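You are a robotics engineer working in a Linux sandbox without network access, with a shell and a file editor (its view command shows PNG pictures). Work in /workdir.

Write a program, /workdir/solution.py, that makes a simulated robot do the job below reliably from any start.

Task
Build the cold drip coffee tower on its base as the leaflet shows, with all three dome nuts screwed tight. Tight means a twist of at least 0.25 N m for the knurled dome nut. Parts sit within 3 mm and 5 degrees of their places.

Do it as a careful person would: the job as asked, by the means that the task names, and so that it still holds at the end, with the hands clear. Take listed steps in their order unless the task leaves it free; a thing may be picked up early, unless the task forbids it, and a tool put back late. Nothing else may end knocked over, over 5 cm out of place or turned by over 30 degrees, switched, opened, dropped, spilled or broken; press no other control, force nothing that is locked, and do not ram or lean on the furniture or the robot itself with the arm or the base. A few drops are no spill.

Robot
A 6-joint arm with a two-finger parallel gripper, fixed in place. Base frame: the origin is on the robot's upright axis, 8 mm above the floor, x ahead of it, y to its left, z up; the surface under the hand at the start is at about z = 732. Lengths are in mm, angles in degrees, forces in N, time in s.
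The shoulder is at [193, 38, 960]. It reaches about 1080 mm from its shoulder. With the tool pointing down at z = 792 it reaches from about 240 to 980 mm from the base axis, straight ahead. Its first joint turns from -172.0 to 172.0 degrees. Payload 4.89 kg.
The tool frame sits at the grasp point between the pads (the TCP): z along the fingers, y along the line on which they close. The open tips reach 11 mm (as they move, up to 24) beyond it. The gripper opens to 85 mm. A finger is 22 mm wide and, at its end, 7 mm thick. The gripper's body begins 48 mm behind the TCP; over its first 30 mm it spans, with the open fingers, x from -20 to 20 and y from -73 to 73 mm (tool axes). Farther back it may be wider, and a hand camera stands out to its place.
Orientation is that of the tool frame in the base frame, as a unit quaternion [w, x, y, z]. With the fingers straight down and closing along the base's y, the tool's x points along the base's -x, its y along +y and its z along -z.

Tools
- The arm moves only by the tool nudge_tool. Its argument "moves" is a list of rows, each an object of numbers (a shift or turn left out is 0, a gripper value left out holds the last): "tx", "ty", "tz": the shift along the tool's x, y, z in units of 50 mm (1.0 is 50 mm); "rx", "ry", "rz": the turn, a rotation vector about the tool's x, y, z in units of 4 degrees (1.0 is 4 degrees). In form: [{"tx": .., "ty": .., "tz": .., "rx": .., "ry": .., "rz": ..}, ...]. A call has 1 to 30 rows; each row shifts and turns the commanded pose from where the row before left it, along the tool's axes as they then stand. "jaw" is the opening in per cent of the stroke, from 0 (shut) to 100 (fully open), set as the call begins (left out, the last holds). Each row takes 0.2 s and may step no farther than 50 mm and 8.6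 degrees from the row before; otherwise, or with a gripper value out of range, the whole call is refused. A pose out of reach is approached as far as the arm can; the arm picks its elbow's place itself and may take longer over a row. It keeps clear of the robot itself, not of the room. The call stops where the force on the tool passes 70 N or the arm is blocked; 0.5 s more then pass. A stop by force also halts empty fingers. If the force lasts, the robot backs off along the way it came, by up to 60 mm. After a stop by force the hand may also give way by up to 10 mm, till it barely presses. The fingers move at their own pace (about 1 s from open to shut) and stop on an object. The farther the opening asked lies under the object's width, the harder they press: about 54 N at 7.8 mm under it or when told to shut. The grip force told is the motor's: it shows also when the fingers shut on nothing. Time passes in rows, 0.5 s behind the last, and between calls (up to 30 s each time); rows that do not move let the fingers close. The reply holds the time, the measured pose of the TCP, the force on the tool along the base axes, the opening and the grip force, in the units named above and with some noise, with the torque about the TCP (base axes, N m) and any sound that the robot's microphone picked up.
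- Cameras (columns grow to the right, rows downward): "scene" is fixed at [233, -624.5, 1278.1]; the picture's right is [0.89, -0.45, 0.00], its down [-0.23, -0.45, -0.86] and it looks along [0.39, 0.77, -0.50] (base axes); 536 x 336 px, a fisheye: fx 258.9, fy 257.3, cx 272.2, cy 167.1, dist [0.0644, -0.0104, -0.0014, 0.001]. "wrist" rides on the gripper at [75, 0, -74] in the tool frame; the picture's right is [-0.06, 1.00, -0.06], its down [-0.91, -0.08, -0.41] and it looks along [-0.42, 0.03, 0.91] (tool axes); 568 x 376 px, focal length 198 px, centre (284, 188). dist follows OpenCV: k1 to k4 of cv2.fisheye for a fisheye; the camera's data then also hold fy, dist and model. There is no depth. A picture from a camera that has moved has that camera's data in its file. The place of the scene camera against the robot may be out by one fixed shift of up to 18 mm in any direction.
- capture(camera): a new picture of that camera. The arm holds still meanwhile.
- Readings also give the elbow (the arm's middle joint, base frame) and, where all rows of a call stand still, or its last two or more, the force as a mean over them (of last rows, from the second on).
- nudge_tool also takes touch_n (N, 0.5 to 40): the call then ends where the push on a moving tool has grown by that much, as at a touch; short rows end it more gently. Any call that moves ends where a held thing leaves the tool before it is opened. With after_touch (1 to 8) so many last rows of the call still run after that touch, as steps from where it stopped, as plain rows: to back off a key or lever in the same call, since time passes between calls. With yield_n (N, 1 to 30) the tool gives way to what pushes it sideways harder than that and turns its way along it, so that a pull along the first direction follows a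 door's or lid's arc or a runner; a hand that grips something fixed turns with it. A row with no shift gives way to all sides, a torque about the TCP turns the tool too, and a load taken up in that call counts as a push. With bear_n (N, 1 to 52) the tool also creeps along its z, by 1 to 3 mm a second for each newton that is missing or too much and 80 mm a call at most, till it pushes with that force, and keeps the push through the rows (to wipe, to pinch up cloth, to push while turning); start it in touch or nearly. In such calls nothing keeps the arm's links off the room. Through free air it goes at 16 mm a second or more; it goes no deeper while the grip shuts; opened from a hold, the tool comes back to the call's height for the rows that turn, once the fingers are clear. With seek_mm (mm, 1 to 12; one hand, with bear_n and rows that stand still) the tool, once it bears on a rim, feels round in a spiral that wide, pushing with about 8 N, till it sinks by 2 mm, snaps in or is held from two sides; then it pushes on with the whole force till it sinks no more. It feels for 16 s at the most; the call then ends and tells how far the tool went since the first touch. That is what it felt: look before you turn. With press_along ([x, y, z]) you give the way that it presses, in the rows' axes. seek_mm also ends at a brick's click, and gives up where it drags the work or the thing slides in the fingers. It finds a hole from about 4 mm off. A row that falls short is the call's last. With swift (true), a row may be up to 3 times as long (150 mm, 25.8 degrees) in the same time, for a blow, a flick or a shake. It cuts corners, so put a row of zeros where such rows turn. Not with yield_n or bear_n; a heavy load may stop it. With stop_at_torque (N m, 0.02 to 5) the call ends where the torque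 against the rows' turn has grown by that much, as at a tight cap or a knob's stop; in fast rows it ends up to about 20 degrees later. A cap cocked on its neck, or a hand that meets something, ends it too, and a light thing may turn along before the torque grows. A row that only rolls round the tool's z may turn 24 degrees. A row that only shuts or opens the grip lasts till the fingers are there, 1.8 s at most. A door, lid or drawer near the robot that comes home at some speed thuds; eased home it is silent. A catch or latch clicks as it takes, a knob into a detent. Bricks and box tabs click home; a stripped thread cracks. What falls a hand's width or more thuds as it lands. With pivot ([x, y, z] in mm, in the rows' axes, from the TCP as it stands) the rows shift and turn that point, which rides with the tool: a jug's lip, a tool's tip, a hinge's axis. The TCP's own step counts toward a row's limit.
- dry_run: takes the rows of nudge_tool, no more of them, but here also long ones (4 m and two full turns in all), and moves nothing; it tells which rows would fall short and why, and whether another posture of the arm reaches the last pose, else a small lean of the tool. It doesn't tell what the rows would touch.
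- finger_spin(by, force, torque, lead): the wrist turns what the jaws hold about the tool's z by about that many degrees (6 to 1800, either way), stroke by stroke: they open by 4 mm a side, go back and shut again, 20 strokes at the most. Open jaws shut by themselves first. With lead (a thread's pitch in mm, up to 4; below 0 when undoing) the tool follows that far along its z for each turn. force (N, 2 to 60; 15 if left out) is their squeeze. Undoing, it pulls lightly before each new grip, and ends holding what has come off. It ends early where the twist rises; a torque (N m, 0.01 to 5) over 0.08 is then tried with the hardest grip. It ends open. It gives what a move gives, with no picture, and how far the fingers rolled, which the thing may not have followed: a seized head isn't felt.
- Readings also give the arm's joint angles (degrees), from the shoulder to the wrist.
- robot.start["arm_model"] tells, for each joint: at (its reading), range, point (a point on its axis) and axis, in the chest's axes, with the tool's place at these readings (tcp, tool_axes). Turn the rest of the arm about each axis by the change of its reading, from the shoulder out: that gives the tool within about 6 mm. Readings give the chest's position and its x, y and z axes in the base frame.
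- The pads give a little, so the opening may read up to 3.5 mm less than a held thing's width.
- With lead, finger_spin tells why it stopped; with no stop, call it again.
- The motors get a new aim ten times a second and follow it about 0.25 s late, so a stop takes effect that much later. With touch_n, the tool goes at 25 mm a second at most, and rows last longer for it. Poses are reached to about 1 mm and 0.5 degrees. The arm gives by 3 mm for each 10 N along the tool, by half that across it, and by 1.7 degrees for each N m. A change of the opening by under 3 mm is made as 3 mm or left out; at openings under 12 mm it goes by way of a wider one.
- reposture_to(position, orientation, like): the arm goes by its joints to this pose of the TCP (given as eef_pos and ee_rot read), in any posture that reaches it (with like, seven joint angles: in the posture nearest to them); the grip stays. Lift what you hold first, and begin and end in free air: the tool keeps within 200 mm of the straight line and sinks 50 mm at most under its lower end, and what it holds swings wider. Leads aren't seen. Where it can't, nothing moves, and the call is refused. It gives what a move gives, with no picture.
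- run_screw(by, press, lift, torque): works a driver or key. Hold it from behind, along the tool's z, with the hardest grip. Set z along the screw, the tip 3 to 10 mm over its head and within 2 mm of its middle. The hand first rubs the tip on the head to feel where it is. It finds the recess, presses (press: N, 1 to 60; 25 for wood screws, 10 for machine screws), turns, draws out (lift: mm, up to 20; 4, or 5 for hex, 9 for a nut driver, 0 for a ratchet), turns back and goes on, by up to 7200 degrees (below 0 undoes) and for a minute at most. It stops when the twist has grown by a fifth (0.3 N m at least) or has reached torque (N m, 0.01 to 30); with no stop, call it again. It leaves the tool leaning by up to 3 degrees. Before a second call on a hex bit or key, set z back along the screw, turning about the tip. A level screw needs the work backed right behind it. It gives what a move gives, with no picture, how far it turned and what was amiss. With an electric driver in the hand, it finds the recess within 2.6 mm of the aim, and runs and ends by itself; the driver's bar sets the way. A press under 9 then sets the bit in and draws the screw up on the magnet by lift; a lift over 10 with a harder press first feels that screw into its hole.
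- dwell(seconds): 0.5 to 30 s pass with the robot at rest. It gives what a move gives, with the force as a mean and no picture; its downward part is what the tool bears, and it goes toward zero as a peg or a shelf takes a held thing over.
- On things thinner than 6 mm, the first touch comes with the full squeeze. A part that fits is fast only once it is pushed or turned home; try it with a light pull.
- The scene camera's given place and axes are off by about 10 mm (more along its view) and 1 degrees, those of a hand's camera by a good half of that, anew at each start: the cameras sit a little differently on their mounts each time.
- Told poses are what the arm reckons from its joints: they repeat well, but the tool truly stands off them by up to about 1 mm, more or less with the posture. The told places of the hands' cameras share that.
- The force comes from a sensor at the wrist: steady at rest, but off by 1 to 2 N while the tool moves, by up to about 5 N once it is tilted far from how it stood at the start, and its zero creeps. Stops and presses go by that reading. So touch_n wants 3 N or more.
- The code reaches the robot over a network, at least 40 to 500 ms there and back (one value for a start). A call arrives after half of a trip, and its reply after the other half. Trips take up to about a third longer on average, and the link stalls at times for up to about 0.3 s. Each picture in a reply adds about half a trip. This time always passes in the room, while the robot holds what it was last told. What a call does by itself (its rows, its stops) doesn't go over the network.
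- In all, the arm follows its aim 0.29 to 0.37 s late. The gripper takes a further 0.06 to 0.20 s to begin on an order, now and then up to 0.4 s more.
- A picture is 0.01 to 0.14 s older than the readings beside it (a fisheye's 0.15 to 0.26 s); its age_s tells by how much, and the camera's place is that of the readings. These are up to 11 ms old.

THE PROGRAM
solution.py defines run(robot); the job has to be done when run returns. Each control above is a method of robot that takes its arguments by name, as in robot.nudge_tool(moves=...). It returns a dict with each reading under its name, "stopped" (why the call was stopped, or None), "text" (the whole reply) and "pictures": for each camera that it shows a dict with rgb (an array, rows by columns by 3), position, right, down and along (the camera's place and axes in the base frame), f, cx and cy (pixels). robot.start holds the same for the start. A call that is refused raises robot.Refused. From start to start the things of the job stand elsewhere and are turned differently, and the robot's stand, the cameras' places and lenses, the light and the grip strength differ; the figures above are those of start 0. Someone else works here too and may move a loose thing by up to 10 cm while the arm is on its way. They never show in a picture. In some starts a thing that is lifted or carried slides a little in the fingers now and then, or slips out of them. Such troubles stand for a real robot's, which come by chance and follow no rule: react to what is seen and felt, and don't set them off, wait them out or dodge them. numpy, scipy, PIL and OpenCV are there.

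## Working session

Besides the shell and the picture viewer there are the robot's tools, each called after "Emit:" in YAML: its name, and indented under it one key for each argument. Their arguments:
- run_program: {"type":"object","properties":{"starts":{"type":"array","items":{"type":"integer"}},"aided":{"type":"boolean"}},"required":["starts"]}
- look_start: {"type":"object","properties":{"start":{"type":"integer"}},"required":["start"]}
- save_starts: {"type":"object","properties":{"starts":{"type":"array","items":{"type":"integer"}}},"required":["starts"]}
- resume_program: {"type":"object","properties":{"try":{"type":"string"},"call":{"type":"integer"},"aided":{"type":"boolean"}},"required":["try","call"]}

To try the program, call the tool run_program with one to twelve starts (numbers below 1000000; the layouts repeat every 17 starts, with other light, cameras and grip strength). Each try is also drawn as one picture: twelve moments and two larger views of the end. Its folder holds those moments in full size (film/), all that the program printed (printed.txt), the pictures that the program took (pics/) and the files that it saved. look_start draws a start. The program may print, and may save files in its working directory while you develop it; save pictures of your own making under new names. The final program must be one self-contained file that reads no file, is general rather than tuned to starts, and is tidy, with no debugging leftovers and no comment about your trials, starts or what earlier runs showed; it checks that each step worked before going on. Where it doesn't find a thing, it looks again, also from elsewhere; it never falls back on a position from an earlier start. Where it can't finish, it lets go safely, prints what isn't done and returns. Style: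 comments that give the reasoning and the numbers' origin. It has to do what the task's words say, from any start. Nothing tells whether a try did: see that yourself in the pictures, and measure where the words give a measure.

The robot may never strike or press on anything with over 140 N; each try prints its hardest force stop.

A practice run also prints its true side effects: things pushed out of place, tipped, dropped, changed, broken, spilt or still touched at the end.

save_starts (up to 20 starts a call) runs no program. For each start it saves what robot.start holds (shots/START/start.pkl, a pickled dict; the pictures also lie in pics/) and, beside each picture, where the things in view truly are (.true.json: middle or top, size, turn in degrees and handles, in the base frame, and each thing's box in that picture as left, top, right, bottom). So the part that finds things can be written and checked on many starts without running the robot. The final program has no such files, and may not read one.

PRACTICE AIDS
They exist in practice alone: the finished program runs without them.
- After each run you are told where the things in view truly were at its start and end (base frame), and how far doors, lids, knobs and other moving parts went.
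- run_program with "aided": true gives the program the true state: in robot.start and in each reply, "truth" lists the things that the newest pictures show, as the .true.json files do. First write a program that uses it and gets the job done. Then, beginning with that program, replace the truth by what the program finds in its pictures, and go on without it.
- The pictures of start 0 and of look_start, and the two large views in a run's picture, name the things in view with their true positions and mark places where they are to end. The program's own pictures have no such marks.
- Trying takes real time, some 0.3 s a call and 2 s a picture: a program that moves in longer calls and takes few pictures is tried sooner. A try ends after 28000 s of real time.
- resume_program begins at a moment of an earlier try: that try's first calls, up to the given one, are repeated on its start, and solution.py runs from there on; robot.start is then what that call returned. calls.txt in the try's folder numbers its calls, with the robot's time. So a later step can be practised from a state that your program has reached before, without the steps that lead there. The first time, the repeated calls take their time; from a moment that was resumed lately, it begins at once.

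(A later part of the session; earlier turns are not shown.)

Emit:
run_program:
  starts: [28,32,33,21,20,23,24,26,27,29,31,34]
  aided: true

```text
start 28: the program ran to its end; ended at 1356 s after 641 calls; force stops 0; side effects: none; picture: runs/023_start28/film.png
truly, at the start (base frame, mm): drip flask middle [795.0, -220.0, 774.0], turned 17.0 degrees; tower shelf middle [1077.0, -17.0, 747.0], turned 70.0 degrees; tower shelf middle [959.0, 98.0, 747.0], turned -121.0 degrees; coffee cylinder middle [881.0, -321.0, 769.0], turned 131.0 degrees; ceramic filter middle [699.0, -77.0, 778.0], turned -69.0 degrees; drip spreader middle [648.0, -221.0, 750.0], turned -119.0 degrees; tower pillar middle [889.0, 181.0, 771.0], turned 61.0 degrees; tower pillar middle [747.0, -121.0, 771.0], turned 162.0 degrees; tower pillar middle [906.0, -12.0, 771.0], turned 37.0 degrees; water vessel middle [683.0, -333.0, 779.0], turned -118.0 degrees; tower lid middle [830.0, 56.0, 755.0], turned 177.0 degrees; knurled dome nut middle [680.0, -179.0, 752.0], turned -143.0 degrees; knurled dome nut middle [826.0, -99.0, 752.0], turned -89.0 degrees; knurled dome nut middle [1031.0, 219.0, 752.0], turned -139.0 degrees
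truly, at the end (base frame, mm): drip flask middle [826.0, -221.0, 789.0], turned -5.0 degrees; tower shelf middle [828.0, -204.0, 928.0], turned -10.0 degrees; tower shelf middle [838.0, -232.0, 855.0], turned -130.0 degrees; coffee cylinder middle [825.0, -222.0, 855.0], turned 163.0 degrees; drip spreader middle [826.0, -222.0, 887.0], turned -173.0 degrees; tower pillar middle [837.0, -154.0, 892.0], turned 16.0 degrees; tower pillar middle [878.0, -264.0, 892.0], turned 141.0 degrees; tower pillar middle [762.0, -245.0, 892.0], turned 1.0 degrees; water vessel middle [825.0, -221.0, 959.0], turned -105.0 degrees; tower lid middle [825.0, -221.0, 1005.0], turned 153.0 degrees; knurled dome nut middle [877.0, -264.0, 946.0], turned -127.0 degrees; knurled dome nut middle [836.0, -155.0, 946.0], turned -51.0 degrees; knurled dome nut middle [762.0, -245.0, 946.0], turned -158.0 degrees; tower base middle [825.0, -221.0, 845.0], turned -129.0 degrees; drip tower leaflet middle [1151.0, -266.0, 876.0], turned -126.0 degrees
Setback: the dome nut is no longer where it was
The tower is built.
built 14 calls 641 pics 173 clock 1356 real 1792 cpu 106

start 32: the program ran to its end; ended at 1306 s after 623 calls; force stops 0; side effects: grader nut1 tipped; grader nut1 was pushed out of place; grader nut1 was dropped, not set down; picture: runs/023_start32/film.png
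truly, at the start (base frame, mm): drip flask middle [707.0, -220.0, 772.0], turned 138.0 degrees; tower shelf middle [1072.0, 72.0, 743.0], turned -39.0 degrees; tower shelf middle [923.0, 172.0, 743.0], turned -115.0 degrees; coffee cylinder middle [906.0, -356.0, 767.0], turned 128.0 degrees; ceramic filter middle [882.0, 40.0, 777.0], turned 174.0 degrees; drip spreader middle [799.0, -173.0, 746.0], turned -70.0 degrees; tower pillar middle [804.0, 65.0, 769.0], turned 68.0 degrees; tower pillar middle [690.0, -13.0, 769.0], turned -38.0 degrees; tower pillar middle [611.0, -88.0, 769.0], turned -162.0 degrees; water vessel middle [829.0, -259.0, 777.0], turned -37.0 degrees; tower lid middle [663.0, -142.0, 752.0], turned 50.0 degrees; knurled dome nut middle [1062.0, -85.0, 749.0], turned 134.0 degrees; knurled dome nut middle [595.0, -181.0, 749.0], turned 83.0 degrees; knurled dome nut middle [784.0, -10.0, 749.0], turned 20.0 degrees; filter lid middle [525.0, -254.0, 751.0], turned -154.0 degrees; filter cup middle [557.0, -357.0, 762.0], turned -95.0 degrees
truly, at the end (base frame, mm): drip flask middle [880.0, -93.0, 787.0], turned -146.0 degrees; tower shelf middle [890.0, -78.0, 936.0], turned -37.0 degrees; tower shelf middle [887.0, -109.0, 858.0], turned -157.0 degrees; coffee cylinder middle [880.0, -94.0, 858.0], turned 140.0 degrees; ceramic filter middle [880.0, -94.0, 871.0], turned -149.0 degrees; drip spreader middle [880.0, -94.0, 891.0], turned -3.0 degrees; tower pillar middle [809.0, -84.0, 897.0], turned 112.0 degrees; tower pillar middle [923.0, -35.0, 897.0], turned 24.0 degrees; tower pillar middle [908.0, -158.0, 897.0], turned -108.0 degrees; water vessel middle [829.0, -259.0, 777.0], turned -37.0 degrees; tower lid middle [663.0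, -142.0, 752.0], turned 50.0 degrees; knurled dome nut middle [1062.0, -85.0, 749.0], turned 134.0 degrees; knurled dome nut middle [923.0, -35.0, 954.0], turned 73.0 degrees; knurled dome nut middle [909.0, -158.0, 954.0], turned -4.0 degrees; tower base middle [880.0, -92.0, 847.0], turned -37.0 degrees; thumb nut middle [744.0, -58.0, 745.0], turned -6.0 degrees
Setback: the dome nut is out of reach
Setback: the dome nut is out of reach
Setback: the dome nut is out of reach
Setback: the dome nut does not sit in its place
Setback: the dome nut is out of reach
Not done: dome nut, water vessel, lid
built 11 calls 623 pics 193 clock 1306 real 1492 cpu 118

start 33: the program ran to its end; ended at 1751 s after 888 calls; force stops 0; side effects: none; picture: runs/023_start33/film.png
truly, at the start (base frame, mm): drip flask middle [821.0, -52.0, 766.0], turned -78.0 degrees; tower shelf middle [1075.0, -68.0, 739.0], turned 44.0 degrees; tower shelf middle [960.0, 112.0, 739.0], turned -114.0 degrees; coffee cylinder middle [797.0, -356.0, 761.0], turned 33.0 degrees; ceramic filter middle [860.0, 17.0, 770.0], turned 172.0 degrees; drip spreader middle [955.0, -38.0, 742.0], turned -179.0 degrees; tower pillar middle [691.0, -258.0, 763.0], turned -169.0 degrees; tower pillar middle [985.0, 20.0, 763.0], turned 110.0 degrees; tower pillar middle [882.0, -366.0, 763.0], turned 73.0 degrees; water vessel middle [679.0, -94.0, 770.0], turned 63.0 degrees; tower lid middle [839.0, -273.0, 747.0], turned -68.0 degrees; knurled dome nut middle [742.0, -177.0, 744.0], turned 55.0 degrees; knurled dome nut middle [619.0, -191.0, 744.0], turned -5.0 degrees; knurled dome nut middle [775.0, 56.0, 744.0], turned 73.0 degrees; filter lid middle [508.0, -299.0, 747.0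], turned -94.0 degrees
truly, at the end (base frame, mm): drip flask middle [884.0, -192.0, 780.0], turned -36.0 degrees; tower shelf middle [868.0, -186.0, 918.0], turned 69.0 degrees; tower shelf middle [897.0, -182.0, 845.0], turned -51.0 degrees; coffee cylinder middle [884.0, -193.0, 845.0], turned 41.0 degrees; drip spreader middle [884.0, -194.0, 877.0], turned -141.0 degrees; tower pillar middle [935.0, -150.0, 882.0], turned -106.0 degrees; tower pillar middle [894.0, -257.0, 882.0], turned 137.0 degrees; tower pillar middle [822.0, -168.0, 882.0], turned 121.0 degrees; water vessel middle [883.0, -192.0, 947.0], turned 65.0 degrees; tower lid middle [883.0, -193.0, 993.0], turned -149.0 degrees; knurled dome nut middle [894.0, -257.0, 935.0], turned 1.0 degrees; knurled dome nut middle [935.0, -150.0, 935.0], turned -26.0 degrees; knurled dome nut middle [822.0, -168.0, 935.0], turned 20.0 degrees; tower base middle [884.0, -192.0, 835.0], turned -51.0 degrees; drip tower leaflet middle [1125.0, -317.0, 859.0], turned -122.0 degrees
Setback: the fingers have lost the nut
Setback: the fingers have lost the nut
Setback: the fingers have lost the nut
The tower is built.
built 14 calls 888 pics 193 clock 1751 real 3199 cpu 100

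start 21: the program ran to its end; ended at 1849 s after 824 calls; force stops 0; side effects: none; picture: runs/023_start21/film.png
truly, at the start (base frame, mm): drip flask middle [838.0, -167.0, 767.0], turned -101.0 degrees; tower shelf middle [1014.0, 215.0, 739.0], turned -135.0 degrees; tower shelf middle [836.0, 292.0, 739.0], turned -3.0 degrees; coffee cylinder middle [906.0, -193.0, 761.0], turned -160.0 degrees; ceramic filter middle [815.0, 148.0, 771.0], turned 116.0 degrees; drip spreader middle [768.0, -224.0, 742.0], turned 49.0 degrees; tower pillar middle [788.0, -50.0, 764.0], turned -140.0 degrees; tower pillar middle [672.0, -97.0, 764.0], turned -173.0 degrees; tower pillar middle [624.0, -49.0, 764.0], turned 121.0 degrees; water vessel middle [731.0, 29.0, 771.0], turned -44.0 degrees; tower lid middle [637.0, -191.0, 747.0], turned -79.0 degrees; knurled dome nut middle [752.0, 155.0, 744.0], turned -108.0 degrees; knurled dome nut middle [817.0, 82.0, 744.0], turned 78.0 degrees; knurled dome nut middle [588.0, -67.0, 744.0], turned 7.0 degrees
truly, at the end (base frame, mm): drip flask middle [896.0, -17.0, 781.0], turned 135.0 degrees; tower shelf middle [908.0, -29.0, 920.0], turned -134.0 degrees; tower shelf middle [901.0, -2.0, 847.0], turned -14.0 degrees; coffee cylinder middle [897.0, -18.0, 847.0], turned -174.0 degrees; ceramic filter middle [897.0, -18.0, 859.0], turned 58.0 degrees; drip spreader middle [896.0, -18.0, 878.0], turned 97.0 degrees; tower pillar middle [913.0, 48.0, 884.0], turned 110.0 degrees; tower pillar middle [945.0, -65.0, 884.0], turned -16.0 degrees; tower pillar middle [832.0, -36.0, 884.0], turned 4.0 degrees; water vessel middle [731.0, 29.0, 771.0], turned -44.0 degrees; tower lid middle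 [637.0, -191.0, 747.0], turned -79.0 degrees; knurled dome nut middle [752.0, 155.0, 744.0], turned -108.0 degrees; knurled dome nut middle [817.0, 82.0, 744.0], turned 78.0 degrees; knurled dome nut middle [588.0, -67.0, 744.0], turned 7.0 degrees; tower base middle [897.0, -18.0, 837.0], turned -134.0 degrees; drip tower leaflet middle [1175.0, -38.0, 860.0], turned -116.0 degrees
Setback: the tower does not come near
Setback: the tower does not come near
Setback: the tower does not come near
Setback: the tower does not come near
Setback: the tower does not come near
Not done: dome nut, dome nut, dome nut, water vessel, lid
built 9 calls 824 pics 228 clock 1849 real 2313 cpu 190

start 20: the program ran to its end; ended at 1385 s after 615 calls; force stops 0; side effects: none; picture: runs/023_start20/film.png
truly, at the start (base frame, mm): drip flask middle [697.0, -463.0, 770.0], turned -168.0 degrees; tower shelf middle [1015.0, -157.0, 743.0], turned 35.0 degrees; tower shelf middle [891.0, -72.0, 743.0], turned -165.0 degrees; coffee cylinder middle [598.0, -480.0, 765.0], turned 16.0 degrees; ceramic filter middle [873.0, -213.0, 774.0], turned 96.0 degrees; drip spreader middle [726.0, -124.0, 746.0], turned -60.0 degrees; tower pillar middle [670.0, -345.0, 767.0], turned -120.0 degrees; tower pillar middle [638.0, -264.0, 767.0], turned -86.0 degrees; tower pillar middle [583.0, -327.0, 767.0], turned -172.0 degrees; water vessel middle [545.0, -430.0, 774.0], turned -154.0 degrees; tower lid middle [468.0, -307.0, 751.0], turned 122.0 degrees; knurled dome nut middle [940.0, -305.0, 748.0], turned -135.0 degrees; knurled dome nut middle [601.0, -158.0, 748.0], turned 129.0 degrees; knurled dome nut middle [524.0, -270.0, 748.0], turned 14.0 degrees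; filter lid middle [373.0, -361.0, 751.0], turned -156.0 degrees; filter cup middle [384.0, -447.0, 762.0], turned -157.0 degrees
truly, at the end (base frame, mm): drip flask middle [805.0, -357.0, 783.0], turned 142.0 degrees; tower shelf middle [792.0, -350.0, 918.0], turned 63.0 degrees; tower shelf middle [806.0, -373.0, 847.0], turned -177.0 degrees; coffee cylinder middle [805.0, -357.0, 847.0], turned 37.0 degrees; ceramic filter middle [805.0, -358.0, 859.0], turned 74.0 degrees; drip spreader middle [805.0, -357.0, 878.0], turned -71.0 degrees; tower pillar middle [747.0, -328.0, 883.0], turned -127.0 degrees; tower pillar middle [860.0, -321.0, 883.0], turned -82.0 degrees; tower lid middle [468.0, -307.0, 751.0], turned 122.0 degrees; knurled dome nut middle [940.0, -305.0, 748.0], turned -135.0 degrees; knurled dome nut middle [860.0, -321.0, 935.0], turned -122.0 degrees; thumb nut middle [994.0, -4.0, 745.0], turned -154.0 degrees; black grading screen middle [1131.0, -32.0, 752.0], turned -167.0 degrees; green grading screen middle [1142.0, 98.0, 752.0], turned 175.0 degrees; grader pan middle [1213.0, -167.0, 750.0], turned 137.0 degrees; clamp lid middle [1292.0, 164.0, 751.0], turned -101.0 degrees
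Setback: the base is no longer where it was
Setback: the base is no longer where it was
Setback: the base is no longer where it was
Setback: the dome nut is no longer where it was
Setback: the dome nut is no longer where it was
Not done: dome nut, water vessel, lid
built 11 calls 615 pics 188 clock 1385 real 1511 cpu 84

start 23: the program ran to its end; ended at 1198 s after 594 calls; force stops 0; side effects: none; picture: runs/023_start23/film.png
truly, at the start (base frame, mm): drip flask middle [711.0, -183.0, 777.0], turned -153.0 degrees; tower shelf middle [1065.0, 126.0, 750.0], turned -158.0 degrees; tower shelf middle [893.0, 177.0, 750.0], turned -123.0 degrees; coffee cylinder middle [795.0, 97.0, 772.0], turned 19.0 degrees; ceramic filter middle [763.0, -244.0, 781.0], turned 63.0 degrees; drip spreader middle [874.0, -196.0, 753.0], turned 63.0 degrees; tower pillar middle [858.0, 288.0, 774.0], turned -98.0 degrees; tower pillar middle [680.0, -65.0, 774.0], turned 84.0 degrees; tower pillar middle [762.0, 149.0, 774.0], turned -39.0 degrees; water vessel middle [939.0, -374.0, 782.0], turned -21.0 degrees; tower lid middle [613.0, -128.0, 758.0], turned -4.0 degrees; knurled dome nut middle [693.0, 15.0, 755.0], turned -53.0 degrees; knurled dome nut middle [751.0, -119.0, 755.0], turned 10.0 degrees; knurled dome nut middle [847.0, 51.0, 755.0], turned 46.0 degrees
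truly, at the end (base frame, mm): drip flask middle [882.0, -61.0, 791.0], turned -81.0 degrees; tower shelf middle [886.0, -77.0, 929.0], turned -159.0 degrees; tower shelf middle [887.0, -76.0, 857.0], turned -159.0 degrees; coffee cylinder middle [881.0, -61.0, 857.0], turned 13.0 degrees; drip spreader middle [882.0, -61.0, 888.0], turned 37.0 degrees; tower pillar middle [904.0, -123.0, 893.0], turned -117.0 degrees; tower pillar middle [923.0, -10.0, 893.0], turned 104.0 degrees; tower pillar middle [815.0, -51.0, 893.0], turned -34.0 degrees; water vessel middle [880.0, -62.0, 959.0], turned -7.0 degrees; tower lid middle [881.0, -62.0, 1005.0], turned 6.0 degrees; knurled dome nut middle [923.0, -9.0, 946.0], turned -51.0 degrees; knurled dome nut middle [905.0, -123.0, 946.0], turned 15.0 degrees; knurled dome nut middle [815.0, -51.0, 946.0], turned 73.0 degrees; tower base middle [881.0, -61.0, 846.0], turned -159.0 degrees; drip tower leaflet middle [1167.0, -153.0, 877.0], turned -121.0 degrees
The tower is built.
built 14 calls 594 pics 153 clock 1198 real 1520 cpu 67

start 24: the program ran to its end; ended at 1206 s after 599 calls; force stops 0; side effects: none; picture: runs/023_start24/film.png
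truly, at the start (base frame, mm): drip flask middle [778.0, -195.0, 776.0], turned 127.0 degrees; tower shelf middle [986.0, 175.0, 750.0], turned 72.0 degrees; tower shelf middle [830.0, 245.0, 750.0], turned 163.0 degrees; coffee cylinder middle [661.0, -242.0, 771.0], turned 118.0 degrees; ceramic filter middle [516.0, -113.0, 779.0], turned -73.0 degrees; drip spreader middle [553.0, -152.0, 753.0], turned -23.0 degrees; tower pillar middle [768.0, 72.0, 773.0], turned 104.0 degrees; tower pillar middle [578.0, -28.0, 773.0], turned -1.0 degrees; tower pillar middle [753.0, 156.0, 773.0], turned -82.0 degrees; water vessel middle [632.0, 32.0, 780.0], turned -122.0 degrees; tower lid middle [695.0, -131.0, 758.0], turned -73.0 degrees; knurled dome nut middle [682.0, 154.0, 755.0], turned 70.0 degrees; knurled dome nut middle [848.0, 111.0, 755.0], turned 161.0 degrees; knurled dome nut middle [633.0, -79.0, 755.0], turned 28.0 degrees; tower base middle [814.0, -69.0, 839.0], turned -111.0 degrees; filter lid middle [463.0, -255.0, 759.0], turned -106.0 degrees
truly, at the end (base frame, mm): drip flask middle [808.0, -72.0, 789.0], turned 124.0 degrees; tower shelf middle [806.0, -57.0, 916.0], turned 7.0 degrees; tower shelf middle [795.0, -81.0, 849.0], turned 127.0 degrees; coffee cylinder middle [807.0, -73.0, 849.0], turned 124.0 degrees; ceramic filter middle [808.0, -73.0, 860.0], turned -70.0 degrees; drip spreader middle [807.0, -73.0, 878.0], turned -24.0 degrees; tower pillar middle [800.0, -11.0, 882.0], turned 98.0 degrees; tower pillar middle [758.0, -109.0, 882.0], turned -13.0 degrees; water vessel middle [808.0, -72.0, 943.0], turned -124.0 degrees; tower lid middle [807.0, -72.0, 985.0], turned -55.0 degrees; knurled dome nut middle [800.0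, -11.0, 932.0], turned -47.0 degrees; knurled dome nut middle [758.0, -108.0, 932.0], turned 23.0 degrees; knurled dome nut middle [863.0, -97.0, 932.0], turned -78.0 degrees; tower base middle [807.0, -72.0, 839.0], turned -114.0 degrees; drip tower leaflet middle [1039.0, -170.0, 888.0], turned -120.0 degrees
The tower is built.
built 14 calls 599 pics 159 clock 1206 real 1673 cpu 81

start 26: the program ran to its end; ended at 1149 s after 558 calls; force stops 0; side effects: none; picture: runs/023_start26/film.png
truly, at the start (base frame, mm): drip flask middle [675.0, -129.0, 779.0], turned 66.0 degrees; tower shelf middle [953.0, 75.0, 750.0], turned 30.0 degrees; tower shelf middle [795.0, 240.0, 750.0], turned -15.0 degrees; coffee cylinder middle [559.0, -52.0, 774.0], turned 67.0 degrees; ceramic filter middle [550.0, -215.0, 783.0], turned -105.0 degrees; drip spreader middle [498.0, -144.0, 753.0], turned -56.0 degrees; tower pillar middle [468.0, -86.0, 776.0], turned 128.0 degrees; tower pillar middle [669.0, 142.0, 776.0], turned -94.0 degrees; tower pillar middle [769.0, 110.0, 776.0], turned -42.0 degrees; water vessel middle [687.0, -229.0, 784.0], turned -144.0 degrees; tower lid middle [498.0, 4.0, 759.0], turned -14.0 degrees; knurled dome nut middle [558.0, 29.0, 756.0], turned -124.0 degrees; knurled dome nut middle [605.0, -14.0, 756.0], turned -8.0 degrees; knurled dome nut middle [607.0, -139.0, 756.0], turned 49.0 degrees; tower base middle [804.0, -34.0, 853.0], turned -161.0 degrees
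truly, at the end (base frame, mm): drip flask middle [804.0, -34.0, 794.0], turned 146.0 degrees; tower shelf middle [786.0, -30.0, 941.0], turned 79.0 degrees; tower shelf middle [815.0, -21.0, 864.0], turned -41.0 degrees; coffee cylinder middle [805.0, -34.0, 864.0], turned 67.0 degrees; drip spreader middle [805.0, -35.0, 897.0], turned -28.0 degrees; tower pillar middle [827.0, -101.0, 902.0], turned 139.0 degrees; tower pillar middle [850.0, 19.0, 902.0], turned -90.0 degrees; tower pillar middle [735.0, -20.0, 902.0], turned -46.0 degrees; water vessel middle [803.0, -34.0, 973.0], turned -121.0 degrees; tower lid middle [803.0, -34.0, 1022.0], turned -5.0 degrees; knurled dome nut middle [734.0, -20.0, 960.0], turned -119.0 degrees; knurled dome nut middle [827.0, -101.0, 960.0], turned 1.0 degrees; knurled dome nut middle [851.0, 20.0, 960.0], turned 77.0 degrees; tower base middle [804.0, -34.0, 853.0], turned -161.0 degrees; drip tower leaflet middle [973.0, -249.0, 879.0], turned -125.0 degrees
The tower is built.
built 14 calls 558 pics 152 clock 1148 real 1422 cpu 77

start 27: the program ran to its end; ended at 1339 s after 576 calls; force stops 0; side effects: none; picture: runs/023_start27/film.png
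truly, at the start (base frame, mm): drip flask middle [667.0, -35.0, 772.0], turned 131.0 degrees; tower shelf middle [947.0, 170.0, 746.0], turned -132.0 degrees; tower shelf middle [800.0, 307.0, 746.0], turned -73.0 degrees; coffee cylinder middle [648.0, -200.0, 767.0], turned 56.0 degrees; ceramic filter middle [796.0, -155.0, 775.0], turned -160.0 degrees; drip spreader middle [668.0, 150.0, 749.0], turned -24.0 degrees; tower pillar middle [545.0, -6.0, 769.0], turned -155.0 degrees; tower pillar middle [524.0, 37.0, 769.0], turned 62.0 degrees; tower pillar middle [772.0, 170.0, 769.0], turned -62.0 degrees; water vessel middle [629.0, 73.0, 776.0], turned 26.0 degrees; tower lid middle [532.0, -71.0, 753.0], turned -179.0 degrees; knurled dome nut middle [692.0, -111.0, 751.0], turned -146.0 degrees; knurled dome nut middle [724.0, 158.0, 751.0], turned 114.0 degrees; knurled dome nut middle [564.0, -161.0, 751.0], turned 23.0 degrees; filter cup middle [530.0, -235.0, 767.0], turned -81.0 degrees; filter lid middle [435.0, -177.0, 755.0], turned -149.0 degrees
truly, at the end (base frame, mm): drip flask middle [848.0, 21.0, 785.0], turned 157.0 degrees; water vessel middle [629.0, 73.0, 776.0], turned 26.0 degrees; tower lid middle [532.0, -71.0, 753.0], turned -179.0 degrees; knurled dome nut middle [598.0, -179.0, 751.0], turned -109.0 degrees; filter cup middle [530.0, -235.0, 767.0], turned -81.0 degrees; tasting glass middle [655.0, -302.0, 782.0], turned -99.0 degrees; filter plate middle [448.0, -401.0, 749.0], turned -86.0 degrees; coaster middle [573.0, -475.0, 747.0], turned -94.0 degrees; tower base middle [847.0, 21.0, 837.0], turned -73.0 degrees; drip tower leaflet middle [1025.0, -142.0, 881.0], turned -116.0 degrees
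Setback: stopped on the way: stopped in row 11: the held thing left the tool; the commanded pose is now the measured one
Setback: stopped on the way: stopped in row 10: the held thing left the tool; the commanded pose is now the measured one
Setback: the dome nut is no longer where it was
Setback: the dome nut is no longer where it was
Setback: the dome nut is no longer where it was
Not done: dome nut, water vessel, lid
built 11 calls 576 pics 183 clock 1339 real 1411 cpu 91

start 29: the program ran to its end; ended at 987 s after 523 calls; force stops 0; side effects: none; picture: runs/023_start29/film.png
truly, at the start (base frame, mm): drip flask middle [793.0, 2.0, 769.0], turned -34.0 degrees; tower shelf middle [1069.0, 40.0, 744.0], turned -114.0 degrees; tower shelf middle [862.0, 119.0, 744.0], turned -120.0 degrees; coffee cylinder middle [767.0, -188.0, 764.0], turned 43.0 degrees; ceramic filter middle [563.0, -198.0, 773.0], turned -144.0 degrees; drip spreader middle [990.0, 183.0, 747.0], turned -160.0 degrees; tower pillar middle [923.0, 215.0, 766.0], turned 114.0 degrees; tower pillar middle [640.0, -115.0, 766.0], turned -35.0 degrees; tower pillar middle [743.0, 104.0, 766.0], turned -160.0 degrees; water vessel middle [659.0, -38.0, 773.0], turned -46.0 degrees; tower lid middle [677.0, -165.0, 751.0], turned 84.0 degrees; knurled dome nut middle [802.0, -256.0, 749.0], turned 80.0 degrees; knurled dome nut middle [921.0, 24.0, 749.0], turned -153.0 degrees; knurled dome nut middle [581.0, -101.0, 749.0], turned 166.0 degrees; filter lid middle [490.0, -373.0, 753.0], turned -163.0 degrees; filter cup middle [572.0, -416.0, 765.0], turned 179.0 degrees
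truly, at the end (base frame, mm): drip flask middle [926.0, -121.0, 782.0], turned -58.0 degrees; tower shelf middle [1066.0, 44.0, 744.0], turned -108.0 degrees; tower shelf middle [941.0, -129.0, 842.0], turned -118.0 degrees; coffee cylinder middle [928.0, -122.0, 842.0], turned 35.0 degrees; drip spreader middle [929.0, -121.0, 871.0], turned -148.0 degrees; tower pillar middle [981.0, -150.0, 875.0], turned 90.0 degrees; tower pillar middle [876.0, -155.0, 875.0], turned 23.0 degrees; tower pillar middle [925.0, -61.0, 875.0], turned -151.0 degrees; water vessel middle [659.0, -38.0, 773.0], turned -46.0 degrees; tower lid middle [677.0, -165.0, 751.0], turned 84.0 degrees; knurled dome nut middle [802.0, -256.0, 749.0], turned 80.0 degrees; knurled dome nut middle [921.0, 24.0, 749.0], turned -153.0 degrees; knurled dome nut middle [581.0, -101.0, 749.0], turned 166.0 degrees; tower base middle [927.0, -122.0, 833.0], turned -118.0 degrees; drip tower leaflet middle [1104.0, -233.0, 873.0], turned -121.0 degrees; black grading screen middle [1095.0, 270.0, 752.0], turned -152.0 degrees
Setback: the shelf does not go in
Setback: the shelf does not go in
Setback: the base is no longer where it was
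Setback: the base is no longer where it was
Setback: the shelf has slipped out of the fingers
Not done: shelf, dome nut, dome nut, dome nut, water vessel, lid
built 8 calls 523 pics 180 clock 987 real 864 cpu 74

start 31: the program ran to its end; ended at 1314 s after 538 calls; force stops 0; side effects: none; picture: runs/023_start31/film.png
truly, at the start (base frame, mm): drip flask middle [812.0, -382.0, 768.0], turned -139.0 degrees; tower shelf middle [1105.0, 31.0, 741.0], turned 161.0 degrees; tower shelf middle [940.0, 152.0, 741.0], turned -136.0 degrees; coffee cylinder middle [530.0, -164.0, 763.0], turned -74.0 degrees; ceramic filter middle [780.0, -25.0, 772.0], turned 121.0 degrees; drip spreader middle [722.0, -343.0, 744.0], turned 55.0 degrees; tower pillar middle [733.0, -185.0, 765.0], turned 134.0 degrees; tower pillar middle [794.0, -271.0, 765.0], turned 17.0 degrees; tower pillar middle [793.0, 166.0, 765.0], turned -138.0 degrees; water vessel middle [837.0, -313.0, 772.0], turned -176.0 degrees; tower lid middle [649.0, -121.0, 749.0], turned -2.0 degrees; knurled dome nut middle [731.0, -92.0, 746.0], turned -14.0 degrees; knurled dome nut middle [729.0, -272.0, 746.0], turned 40.0 degrees; filter press middle [380.0, -407.0, 756.0], turned -155.0 degrees; filter plate middle [455.0, -464.0, 744.0], turned -153.0 degrees; filter lid middle [516.0, -276.0, 750.0], turned -90.0 degrees
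truly, at the end (base frame, mm): drip flask middle [853.0, -144.0, 781.0], turned -88.0 degrees; tower shelf middle [839.0, -151.0, 915.0], turned 119.0 degrees; tower shelf middle [866.0, -152.0, 845.0], turned -120.0 degrees; coffee cylinder middle [853.0, -144.0, 845.0], turned -75.0 degrees; drip spreader middle [853.0, -144.0, 875.0], turned 53.0 degrees; tower pillar middle [853.0, -79.0, 880.0], turned 159.0 degrees; tower pillar middle [796.0, -175.0, 880.0], turned 36.0 degrees; tower pillar middle [909.0, -176.0, 880.0], turned -171.0 degrees; water vessel middle [853.0, -144.0, 944.0], turned -164.0 degrees; tower lid middle [853.0, -143.0, 989.0], turned 4.0 degrees; knurled dome nut middle [908.0, -177.0, 932.0], turned -171.0 degrees; knurled dome nut middle [796.0, -176.0, 932.0], turned -3.0 degrees; knurled dome nut middle [853.0, -79.0, 932.0], turned -98.0 degrees; tower base middle [852.0, -144.0, 835.0], turned -121.0 degrees; drip tower leaflet middle [1082.0, -322.0, 859.0], turned -123.0 degrees
The tower is built.
built 14 calls 538 pics 151 clock 1314 real 1517 cpu 65

start 34: the program ran to its end; ended at 1127 s after 574 calls; force stops 0; side effects: none; picture: runs/023_start34/film.png
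truly, at the start (base frame, mm): drip flask middle [621.0, -158.0, 764.0], turned 141.0 degrees; tower shelf middle [1107.0, 71.0, 738.0], turned 38.0 degrees; tower shelf middle [909.0, 152.0, 738.0], turned -104.0 degrees; coffee cylinder middle [784.0, -268.0, 760.0], turned -12.0 degrees; ceramic filter middle [631.0, -227.0, 768.0], turned -36.0 degrees; drip spreader middle [530.0, -141.0, 741.0], turned 33.0 degrees; tower pillar middle [762.0, 86.0, 761.0], turned 111.0 degrees; tower pillar middle [1049.0, 0.0, 761.0], turned -123.0 degrees; tower pillar middle [683.0, -266.0, 761.0], turned 42.0 degrees; water vessel middle [740.0, -191.0, 769.0], turned 141.0 degrees; tower lid middle [777.0, -15.0, 746.0], turned 120.0 degrees; knurled dome nut middle [694.0, 47.0, 743.0], turned -98.0 degrees; knurled dome nut middle [835.0, 226.0, 743.0], turned 14.0 degrees; knurled dome nut middle [658.0, 5.0, 743.0], turned -172.0 degrees; filter press middle [374.0, -326.0, 751.0], turned -131.0 degrees; filter plate middle [425.0, -429.0, 740.0], turned -145.0 degrees
truly, at the end (base frame, mm): drip flask middle [871.0, -138.0, 778.0], turned 92.0 degrees; tower shelf middle [855.0, -134.0, 914.0], turned 80.0 degrees; tower shelf middle [876.0, -153.0, 843.0], turned -160.0 degrees; coffee cylinder middle [870.0, -138.0, 843.0], turned -2.0 degrees; drip spreader middle [870.0, -138.0, 873.0], turned -10.0 degrees; tower pillar middle [912.0, -86.0, 878.0], turned 79.0 degrees; tower pillar middle [805.0, -126.0, 878.0], turned -136.0 degrees; tower pillar middle [892.0, -199.0, 878.0], turned 40.0 degrees; water vessel middle [871.0, -137.0, 943.0], turned 152.0 degrees; tower lid middle [871.0, -137.0, 988.0], turned 117.0 degrees; knurled dome nut middle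 [892.0, -198.0, 931.0], turned -174.0 degrees; knurled dome nut middle [805.0, -126.0, 931.0], turned -63.0 degrees; knurled dome nut middle [911.0, -87.0, 931.0], turned 122.0 degrees; tower base middle [870.0, -137.0, 833.0], turned -160.0 degrees; drip tower leaflet middle [1065.0, -300.0, 857.0], turned -139.0 degrees
The tower is built.
built 14 calls 574 pics 155 clock 1126 real 1460 cpu 63
```

```bash
cd /workdir && ls runs | tail -30 && wc -l src/*.py && cat src/e_work.py
```

```text
014_start13
015_start13
016_start0
016_start13
016_start15
016_start16
017_start19
017_start21
017_start30
017_start33
018_start30
019_start30
020_start30
021_start30
022_start19
022_start22
022_start28
022_start30
023_start20
023_start21
023_start23
023_start24
023_start26
023_start27
023_start28
023_start29
023_start31
023_start32
023_start33
023_start34
  214 src/a_shapes.py
  346 src/b_vision.py
  186 src/c_arm.py
  420 src/d_job.py
  349 src/e_work.py
   98 src/z_dev.py
 1613 total

    # ---- looking closely ----

    def lookout(self, pose):
        """The pose, raised till the hand is well clear of everything."""
        posts = self.posts()
        for rise in range(0, 300, 10):
            higher = self.arm.drawn_in(*raised(pose, rise))
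            if self.clearance(higher, self.arm.opening, posts) > 18:
                break
        return higher

    def close_views(self, body, heading, tilt):
        """Two close pictures of a body: one from the side, then one at that heading."""
        top, views = np.r_[body.middle[:2], body.top], []
        side = -80 * np.sign(wrap(heading - self.arm.bearing(top)) + 0.1)
        for tool in (hand(heading + side), hand(heading, tilt)):
            self.travel(self.lookout((top + 20 * UP - 24 * tool[:, 2], tool)))
            views.append(self.arm.look())
        return views

    def locate(self, body, views, span):
        """The standing body where these views show it."""
        others = [b for b in [self.base] + self.built + self.loose
                  if b is not body and apart(b.place, body.place) < 200]
        found = slide(body, views, span, 0.75, others)[0]
        found = fit(found, views, (2, 2, 0.5, 0, 0, 0 if body.shape.round else 3, 0), others)
        if not plainly_seen(found, views, others):
            raise Setback(f"the {body.shape.name} is no longer where it was")
        self.loose[self.loose.index(body)] = found
        return found

    def on_tower(self, heading=None, tilt=15):
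        """The next part, if it is seen upright at or over its place."""
        goal, lift = self.goal()
        heading = self.arm.bearing(goal.place) if heading is None else heading
        views = self.close_views(goal.moved(12 * UP), heading, tilt)
        if not self.recheck_base(views, 110):
            raise Setback("the base is no longer where it was")
        goal, others = self.goal()[0], [self.base] + self.built
        rises = np.arange(-1, min(lift, 30), 0.5)
        scores = match(goal, views, rises[:, None] * UP, others) - 0.08 * (rises > 1.5)
        body = goal.moved(rises[scores.argmax()] * UP)
        body = fit(body, views, (1, 1, 1, 0.5, 0.5, 0 if body.shape.round else 1, 0), others)
        in_line = apart(body.place, goal.place) < 2.5 and body.lean < 4
        return body if in_line and plainly_seen(body, views, others) else None

    def height_left(self, part):
        return part.place[2] - self.goal()[0].place[2]

    def check_hold(self, view):
        """Follows the held part if it has slid down or swung between the pads."""
        arm, body = self.arm, self.in_hand()
        if not self.holding():
            raise Setback(f"the {body.shape.name} has slipped out of the fingers")
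        pads = arm.tcp + (tip_reach(arm.opening) - 5) * arm.tool[:, 2]
        drops = np.arange(-8, body.top - pads[2] + 8, 0.5)[:, None] * -UP
        trials = []
        for swing in range(-30, 31, 2):
            swung = body.moved(by=swing * arm.tool[:, 1], about=pads)
            scores = match(swung, [view], drops)
            trials.append((scores.max() - abs(swing) / 300, swung.moved(drops[scores.argmax()])))
        doubt = (0.5, 0.2, 1, 0.2, 1, 0 if body.shape.round else 0.5, 0)
        fits = [fit(start, [view], doubt, frame=hand(heading_of(arm.tool)), about=pads)
                for start in (body, max(trials, key=lambda t: t[0])[1])]
        # One picture tells less than those before the grip did, so it has to fit clearly better.
        scores = [match(b, [view])[0] - margin for b, margin in zip([body] + fits, (0, 0.06, 0.08))]
        self.held = (([body] + fits)[np.argmax(scores)], arm.pose)

    # ---- taking and setting down ----

    def holding(self):
        return self.held is not None and self.arm.opening > 3

    def reach_for(self, body, pose):
        """Brings the open fingers down round a body."""
        depth = body.top + 8 - lowest_point(pose, self.arm.opening)
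        self.travel(self.arm.drawn_in(*raised(pose, depth), 1))
        if self.arm.feel(pose, 5):
            raise Setback(f"something is in the way of the {body.shape.name}")

    def take(self, planned, grip):
        arm = self.arm
        arm.jaws(grip.width + 16)
        body = self.locate(planned, self.close_views(planned, grip.heading, grip.tilt), 6)
        pose = carried_pose(grip.pose, planned, body)
        self.reach_for(body, pose)
        # A last look: the part may have been moved while the hand came down.
        self.vacated = self.locate(body, [arm.look()], 1.5)
        arm.settle(*pose)
        arm.jaws(0)
        if not -4 < arm.opening - grip.width < 2:
            raise Setback(f"the fingers missed the {body.shape.name}")
        self.loose.remove(self.vacated)
        # The pads have pushed it to their middle; it still stands on the bench.
        across = arm.tool[:, 1]
        body = body.moved(across * (across @ (arm.tcp - pose[0])))
        view = arm.look()
        if not body.shape.round:
            body = max((slide(body.moved(by=a * UP), [view], 4, 1) for a in range(-8, 9, 2)),
                       key=lambda found: found[1])[0]
        body = fit(body, [view], (0.3, 0.3, 0, 0, 0, 0, 0) if body.shape.round else (1, 1, 0, 0, 0, 2, 0))
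        self.held = (body, arm.pose)
        arm.go(arm.drawn_in(*raised(arm.pose, 30), 1), 6)
        self.check_hold(arm.look())

    def line_up(self, heading):
        """Sees the held part and the base in one picture; returns the pose that seats it."""
        view = self.arm.look()
        self.check_hold(view)
        if not self.recheck_base([view]):
            raise Setback("the base is no longer where it was")
        return setting_pose(*self.held, self.goal()[0], heading)

    def lower(self, seat, lift, force=5):
        """Feels down towards a seat, slowest where contact is due; returns the height left."""
        arm = self.arm
        for height, step in ((lift - 5, 1.2), (4, 4), (-3 - 0.4 * force, 1)):
            if seat[0][2] + height < arm.tcp[2] and arm.feel(raised(seat, height), step, force):
                break
        return arm.tcp[2] - seat[0][2]

    def put(self, heading):
        """Carries the held part to the tower and lowers it till it bears; tells whether it
        did so at the height of its seat."""
        arm = self.arm
        goal, lift = self.goal()
        over_rods = self.base.top - goal.place[2]
        seat = setting_pose(*self.held, goal, heading)
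        self.travel(arm.drawn_in(*raised(seat, max(lift, over_rods) + 25), 1))
        seat = self.line_up(heading)
        self.travel(raised(seat, lift + 10))
        for aside in [np.zeros(3)] * 2 + list(1.3 * level(np.arange(0, 360, 60.0))):
            seat = self.line_up(heading)
            arm.settle(seat[0] + aside + (lift + 4) * UP, seat[1])
            left = self.lower((seat[0] + aside, seat[1]), lift)
            for force in (5, 12, 25, 40):
                if not 1.5 < left < max(lift - 7, 4) or goal.shape is NUT or not self.holding():
                    break
                # It is past the entry, but rubs on the way or is a push fit near its seat.
                seat = self.line_up(heading)
                arm.go(raised(seat, arm.tcp[2] - seat[0][2] + 1))
                left = self.lower(seat, lift, force if left < 20 else min(force, 12))
            # A nut slips only over the plain end of its stud, which is 5 mm long.
            if left < max(lift - (3 if goal.shape is NUT else 7), 4) or not self.holding():
                return abs(left) < 2 and self.holding()
            arm.go(raised(arm.pose, 10), 6)
        raise Setback(f"the {goal.shape.name} does not go in")

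    def let_go(self, body):
        arm = self.arm
        if arm.opening > 3:
            arm.jaws(arm.opening + 9)
        self.held = None
        rise = max(body.top + 10 - lowest_point(arm.pose, arm.opening), 10)
        arm.go(arm.drawn_in(*raised(arm.pose, rise), 1), 12)

    def put_back(self):
        """Stands the held part where it came from."""
        arm, place = self.arm, self.vacated
        poses = [setting_pose(*self.held, place, heading) for heading in range(0, 360, 5)]
        pose = min(poses, key=lambda p: self.grip_cost(p, arm.opening + 9, 30, self.posts()))
        self.travel(raised(pose, 30))
        self.lower(pose, 30)
        self.let_go(place)
        self.loose.append(place)

    # ---- the nuts ----

    def spare_for_nuts(self, base):
        """How much farther an upright hand could reach, over the farthest bare rod."""
        return min(self.arm.spare(at, hand(0))
                   for at in base.outward(self.rods_without(NUT) + (ROD_TOP + 50) * UP))

    def towing_ways(self, rod):
        """Free ways to tow the tower into reach by a rod: (cost, the base at every 4 mm).
        The plate's far rim trails behind that rod like a cart's axle."""
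        posts = np.vstack([self.strangers] + [b.posts() for b in self.loose])
        shaft = (ROD_CIRCLE + BASE.radius) * self.base.scale
        for way in -4 * level(self.arm.bearing(self.base.place) + np.arange(-80, 81, 10)):
            path, room = [self.base], 40
            least = min(gap(self.base.place[None], BASE.radius * self.base.scale, posts), 8)
            while len(path) < 60 and room >= least:
                base, hitch = path[-1], path[-1].outward(rod)
                if self.spare_for_nuts(base) > 16:
                    yield len(path) + 200 / max(room, 1), path
                    break
                swing = np.degrees(np.cross(unit(hitch - base.place), way)[2] / shaft)
                path.append(base.moved(way, swing * UP, about=hitch))
                room = min(room, gap(path[-1].place[None], BASE.radius * base.scale, posts))

    def plan_tow(self):
        """The best hold on a bare rod's end, and the way to go with it."""
        plans, posts = [], np.vstack([b.posts() for b in self.built])
        for rod in self.rods_without(NUT):
            grips = [Grip(self.base, ROD_END, self.arm.bearing(self.base.place) + side, tilt, rod)
                     for side in range(-60, 61, 30) for tilt in (0, 4, 8, 14, 22, 30)]
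            costs = [self.grip_cost(g.pose, g.width + 14, 25, posts) + g.tilt / 2 for g in grips]
            if min(costs) < np.inf:
                plans += [(min(costs) + cost, grips[np.argmin(costs)], path)
                          for cost, path in self.towing_ways(rod)]
        if not plans:
            raise Setback("there is no room to draw the tower near")
        return min(plans, key=lambda plan: plan[0])[1:]

    def draw_near(self):
        """Slides the tower towards the robot if an upright hand can't reach all nuts. A leaning
        hand would reach them, but in swinging round a nut it drags the loose base about."""
        arm = self.arm
        for _ in range(8):
            if self.spare_for_nuts(self.base) > 7:
                return
            grip, path = self.plan_tow()
            path = path[:16]  # at most 60 mm, then another look
            arm.jaws(grip.width + 14)
            self.reach_for(self.base, grip.pose)
            arm.jaws(0)
            if abs(arm.opening - grip.width) > 4:
                raise Setback("the fingers missed the rod")
            # A slight lift keeps the tower from tipping over its near rim.
            poses = [raised(carried_pose(grip.pose, self.base, base), 1.5) for base in path]
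            stopped = arm.follow(poses + [raised(poses[-1], -1.5)], touch_n=25)
            self.let_go(self.base)
            if not stopped:
                self.base, self.built = path[-1], self.built_on(path[-1])
            if not self.recheck_base(self.close_views(self.base, arm.bearing(self.base.place), 15), 70):
                raise Setback("the base is not where it was drawn")
        raise Setback("the tower does not come near")

    def screw_down(self, nut):
        """Runs a nut from where it stands on its rod down to the shelf, and tightens it."""
        arm, height = self.arm, nut.place[2] - self.goal()[0].place[2]
        first, last = 140, -160  # what the last joint allows, with some to spare
        grip = Grip(nut, BANDS[NUT][0], arm.bearing(nut.place) + first, 0)
        seat = grip.tcp - (height - 2.5) * UP  # the tips stay 4.5 mm over the shelf
        wide, squeeze = grip.width + 9, grip.width - 5
        arm.jaws(wide)
        self.reach_for(nut, (seat + height * UP, grip.tool))
        for _ in range(int((height + 2) / PITCH * 360 / (first - last)) + 3):
            arm.twirl(seat + height * UP, first, 22, opening=wide)
            arm.jaws(squeeze)
            if abs(arm.opening - grip.width) > 4:
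                raise Setback("the fingers have lost the nut")
            # About 50 N holds well; a harder grip makes the tower chatter on the bench.
            squeeze = max(squeeze + np.clip((arm.reply["gripper_force"] - 50) / 20, -1, 1), 12)
            # On the last turn the hand bears down by 5 mm (12 N), so that the base stays put,
            # and goes slowly, as the stop comes 0.3 s late. A free nut takes 0.04 N m.
            lower = max(height - PITCH * (first - last) / 360, 0)
            press, pace = (0, 22) if lower > 1 else (5, 6)
            if press:
                arm.twirl(seat + (height - press) * UP, first, 8, loaded=True)
            snug = arm.twirl(seat + (lower - press) * UP, last, pace, loaded=True, stop_at_torque=0.12)
            height = max(height - PITCH * (first - arm.side) / 360, 0)
            if press or snug:
                arm.twirl(seat + height * UP, arm.side, 8, loaded=True)
            if snug:
                arm.twirl(seat + height * UP, max(arm.side, -60), 22, opening=wide)
                if self.tighten(seat + height * UP, squeeze, wide):
                    return
        raise Setback("the nut does not get tight")

    def tighten(self, tcp, squeeze, wide):
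        """Turns a nut on in steps of 4 degrees, each worth some 0.08 N m; tells whether it got
        tight. The loose base turns along from 0.2 N m on, unless the hand bears down on it."""
        arm, twists, push = self.arm, [0, 0], 20
        for _ in range(3):
            arm.jaws(squeeze)
            press, height = 0, arm.tcp[2]
            for step in range(9):
                press = np.clip(press + 0.4 * (push - arm.reply["force"][2]), 0, push / 2)
                arm.twirl(tcp - press * UP, arm.side - 4 * (step > 1), 8, loaded=True)
                twists.append(arm.reply["wrist_torque"][2])
                twist = np.mean(sorted(twists)[-2:])  # one reading scatters by 0.02 N m
                # The push grows as long as the pads bear it. They must not slide onto the shelf.
                slid = height - arm.tcp[2]
                push = min(push + 7, 48) if slid < 0.8 else max(push - 3, 12)
                if twist >= TIGHT or slid > 2.5 or step > 4 and twist < 0.08:
                    break
            arm.twirl(tcp, arm.side, 8, loaded=True)
            arm.jaws(wide)
            if twist > 0.33 or twist < 0.08 and slid <= 2.5:
                break
            squeeze -= 1.5
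        return twist > 0.3

    # ---- step by step ----

    def fit_part(self, choice):
        """Takes the handiest of these bodies to its place; returns it as it is found there."""
        goal, lift = self.goal()
        if not choice:
            raise Setback(f"no {goal.shape.name} is to be seen")
        plans = [(*self.plan(body, goal, lift + 12), body) for body in choice]
        _, grip, heading, body = min(plans, key=lambda plan: plan[0])
        if grip is None:
            raise Setback(f"the {goal.shape.name} is out of reach")
        self.take(body, grip)
        felt = self.put(heading)
        self.let_go(self.in_hand())
        if felt and goal.shape is FILTER:
            return self.goal()[0]  # behind the cylinder's glass it hardly shows
        return self.on_tower(heading, grip.tilt)

    def add_part(self, look_first):
        """The leaflet's next step. After a setback the part may be on the tower already."""
        shape, *later = LEAFLET_ORDER[len(self.built):]
        part = self.on_tower() if look_first else None
        if part is None:
            if shape is NUT:
                self.draw_near()
            part = self.fit_part([b for b in self.loose if b.shape is shape][:1 + later.count(shape)])
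        elif shape is not NUT and self.height_left(part) > 2.2:
            self.loose.append(part)
            part = self.fit_part([part])
        if part is not None and shape is NUT:
            self.screw_down(part)
            self.let_go(part)
            part = self.on_tower()
        if part is None or abs(self.height_left(part)) > 2.2:
            raise Setback(f"the {shape.name} does not sit in its place")
        self.built.append(part)

    def back_off(self):
        """Frees the hand after a setback, and draws it up."""
        if self.holding():
            self.put_back()
        self.held = None
        if self.arm.opening > 3 and self.arm.reply["gripper_force"] > 5:
            self.arm.jaws(self.arm.opening + 9)
        if self.base:
            self.arm.go(self.lookout(raised(self.arm.pose, 60)), 12)


def run(robot):
    job = Job(robot)
    for attempt in range(5):
        try:
            if attempt:
                job.back_off()
            job.survey()
            job.add_part(look_first=attempt > 0)
            while len(job.built) < len(LEAFLET_ORDER):
                job.add_part(look_first=False)
            break
        except (Setback, robot.Refused) as setback:
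            print("Setback:", setback)
    job.back_off()
    missing = [shape.name for shape in LEAFLET_ORDER[len(job.built):]]
    print("Not done: " + ", ".join(missing) if missing else "The tower is built.")
```

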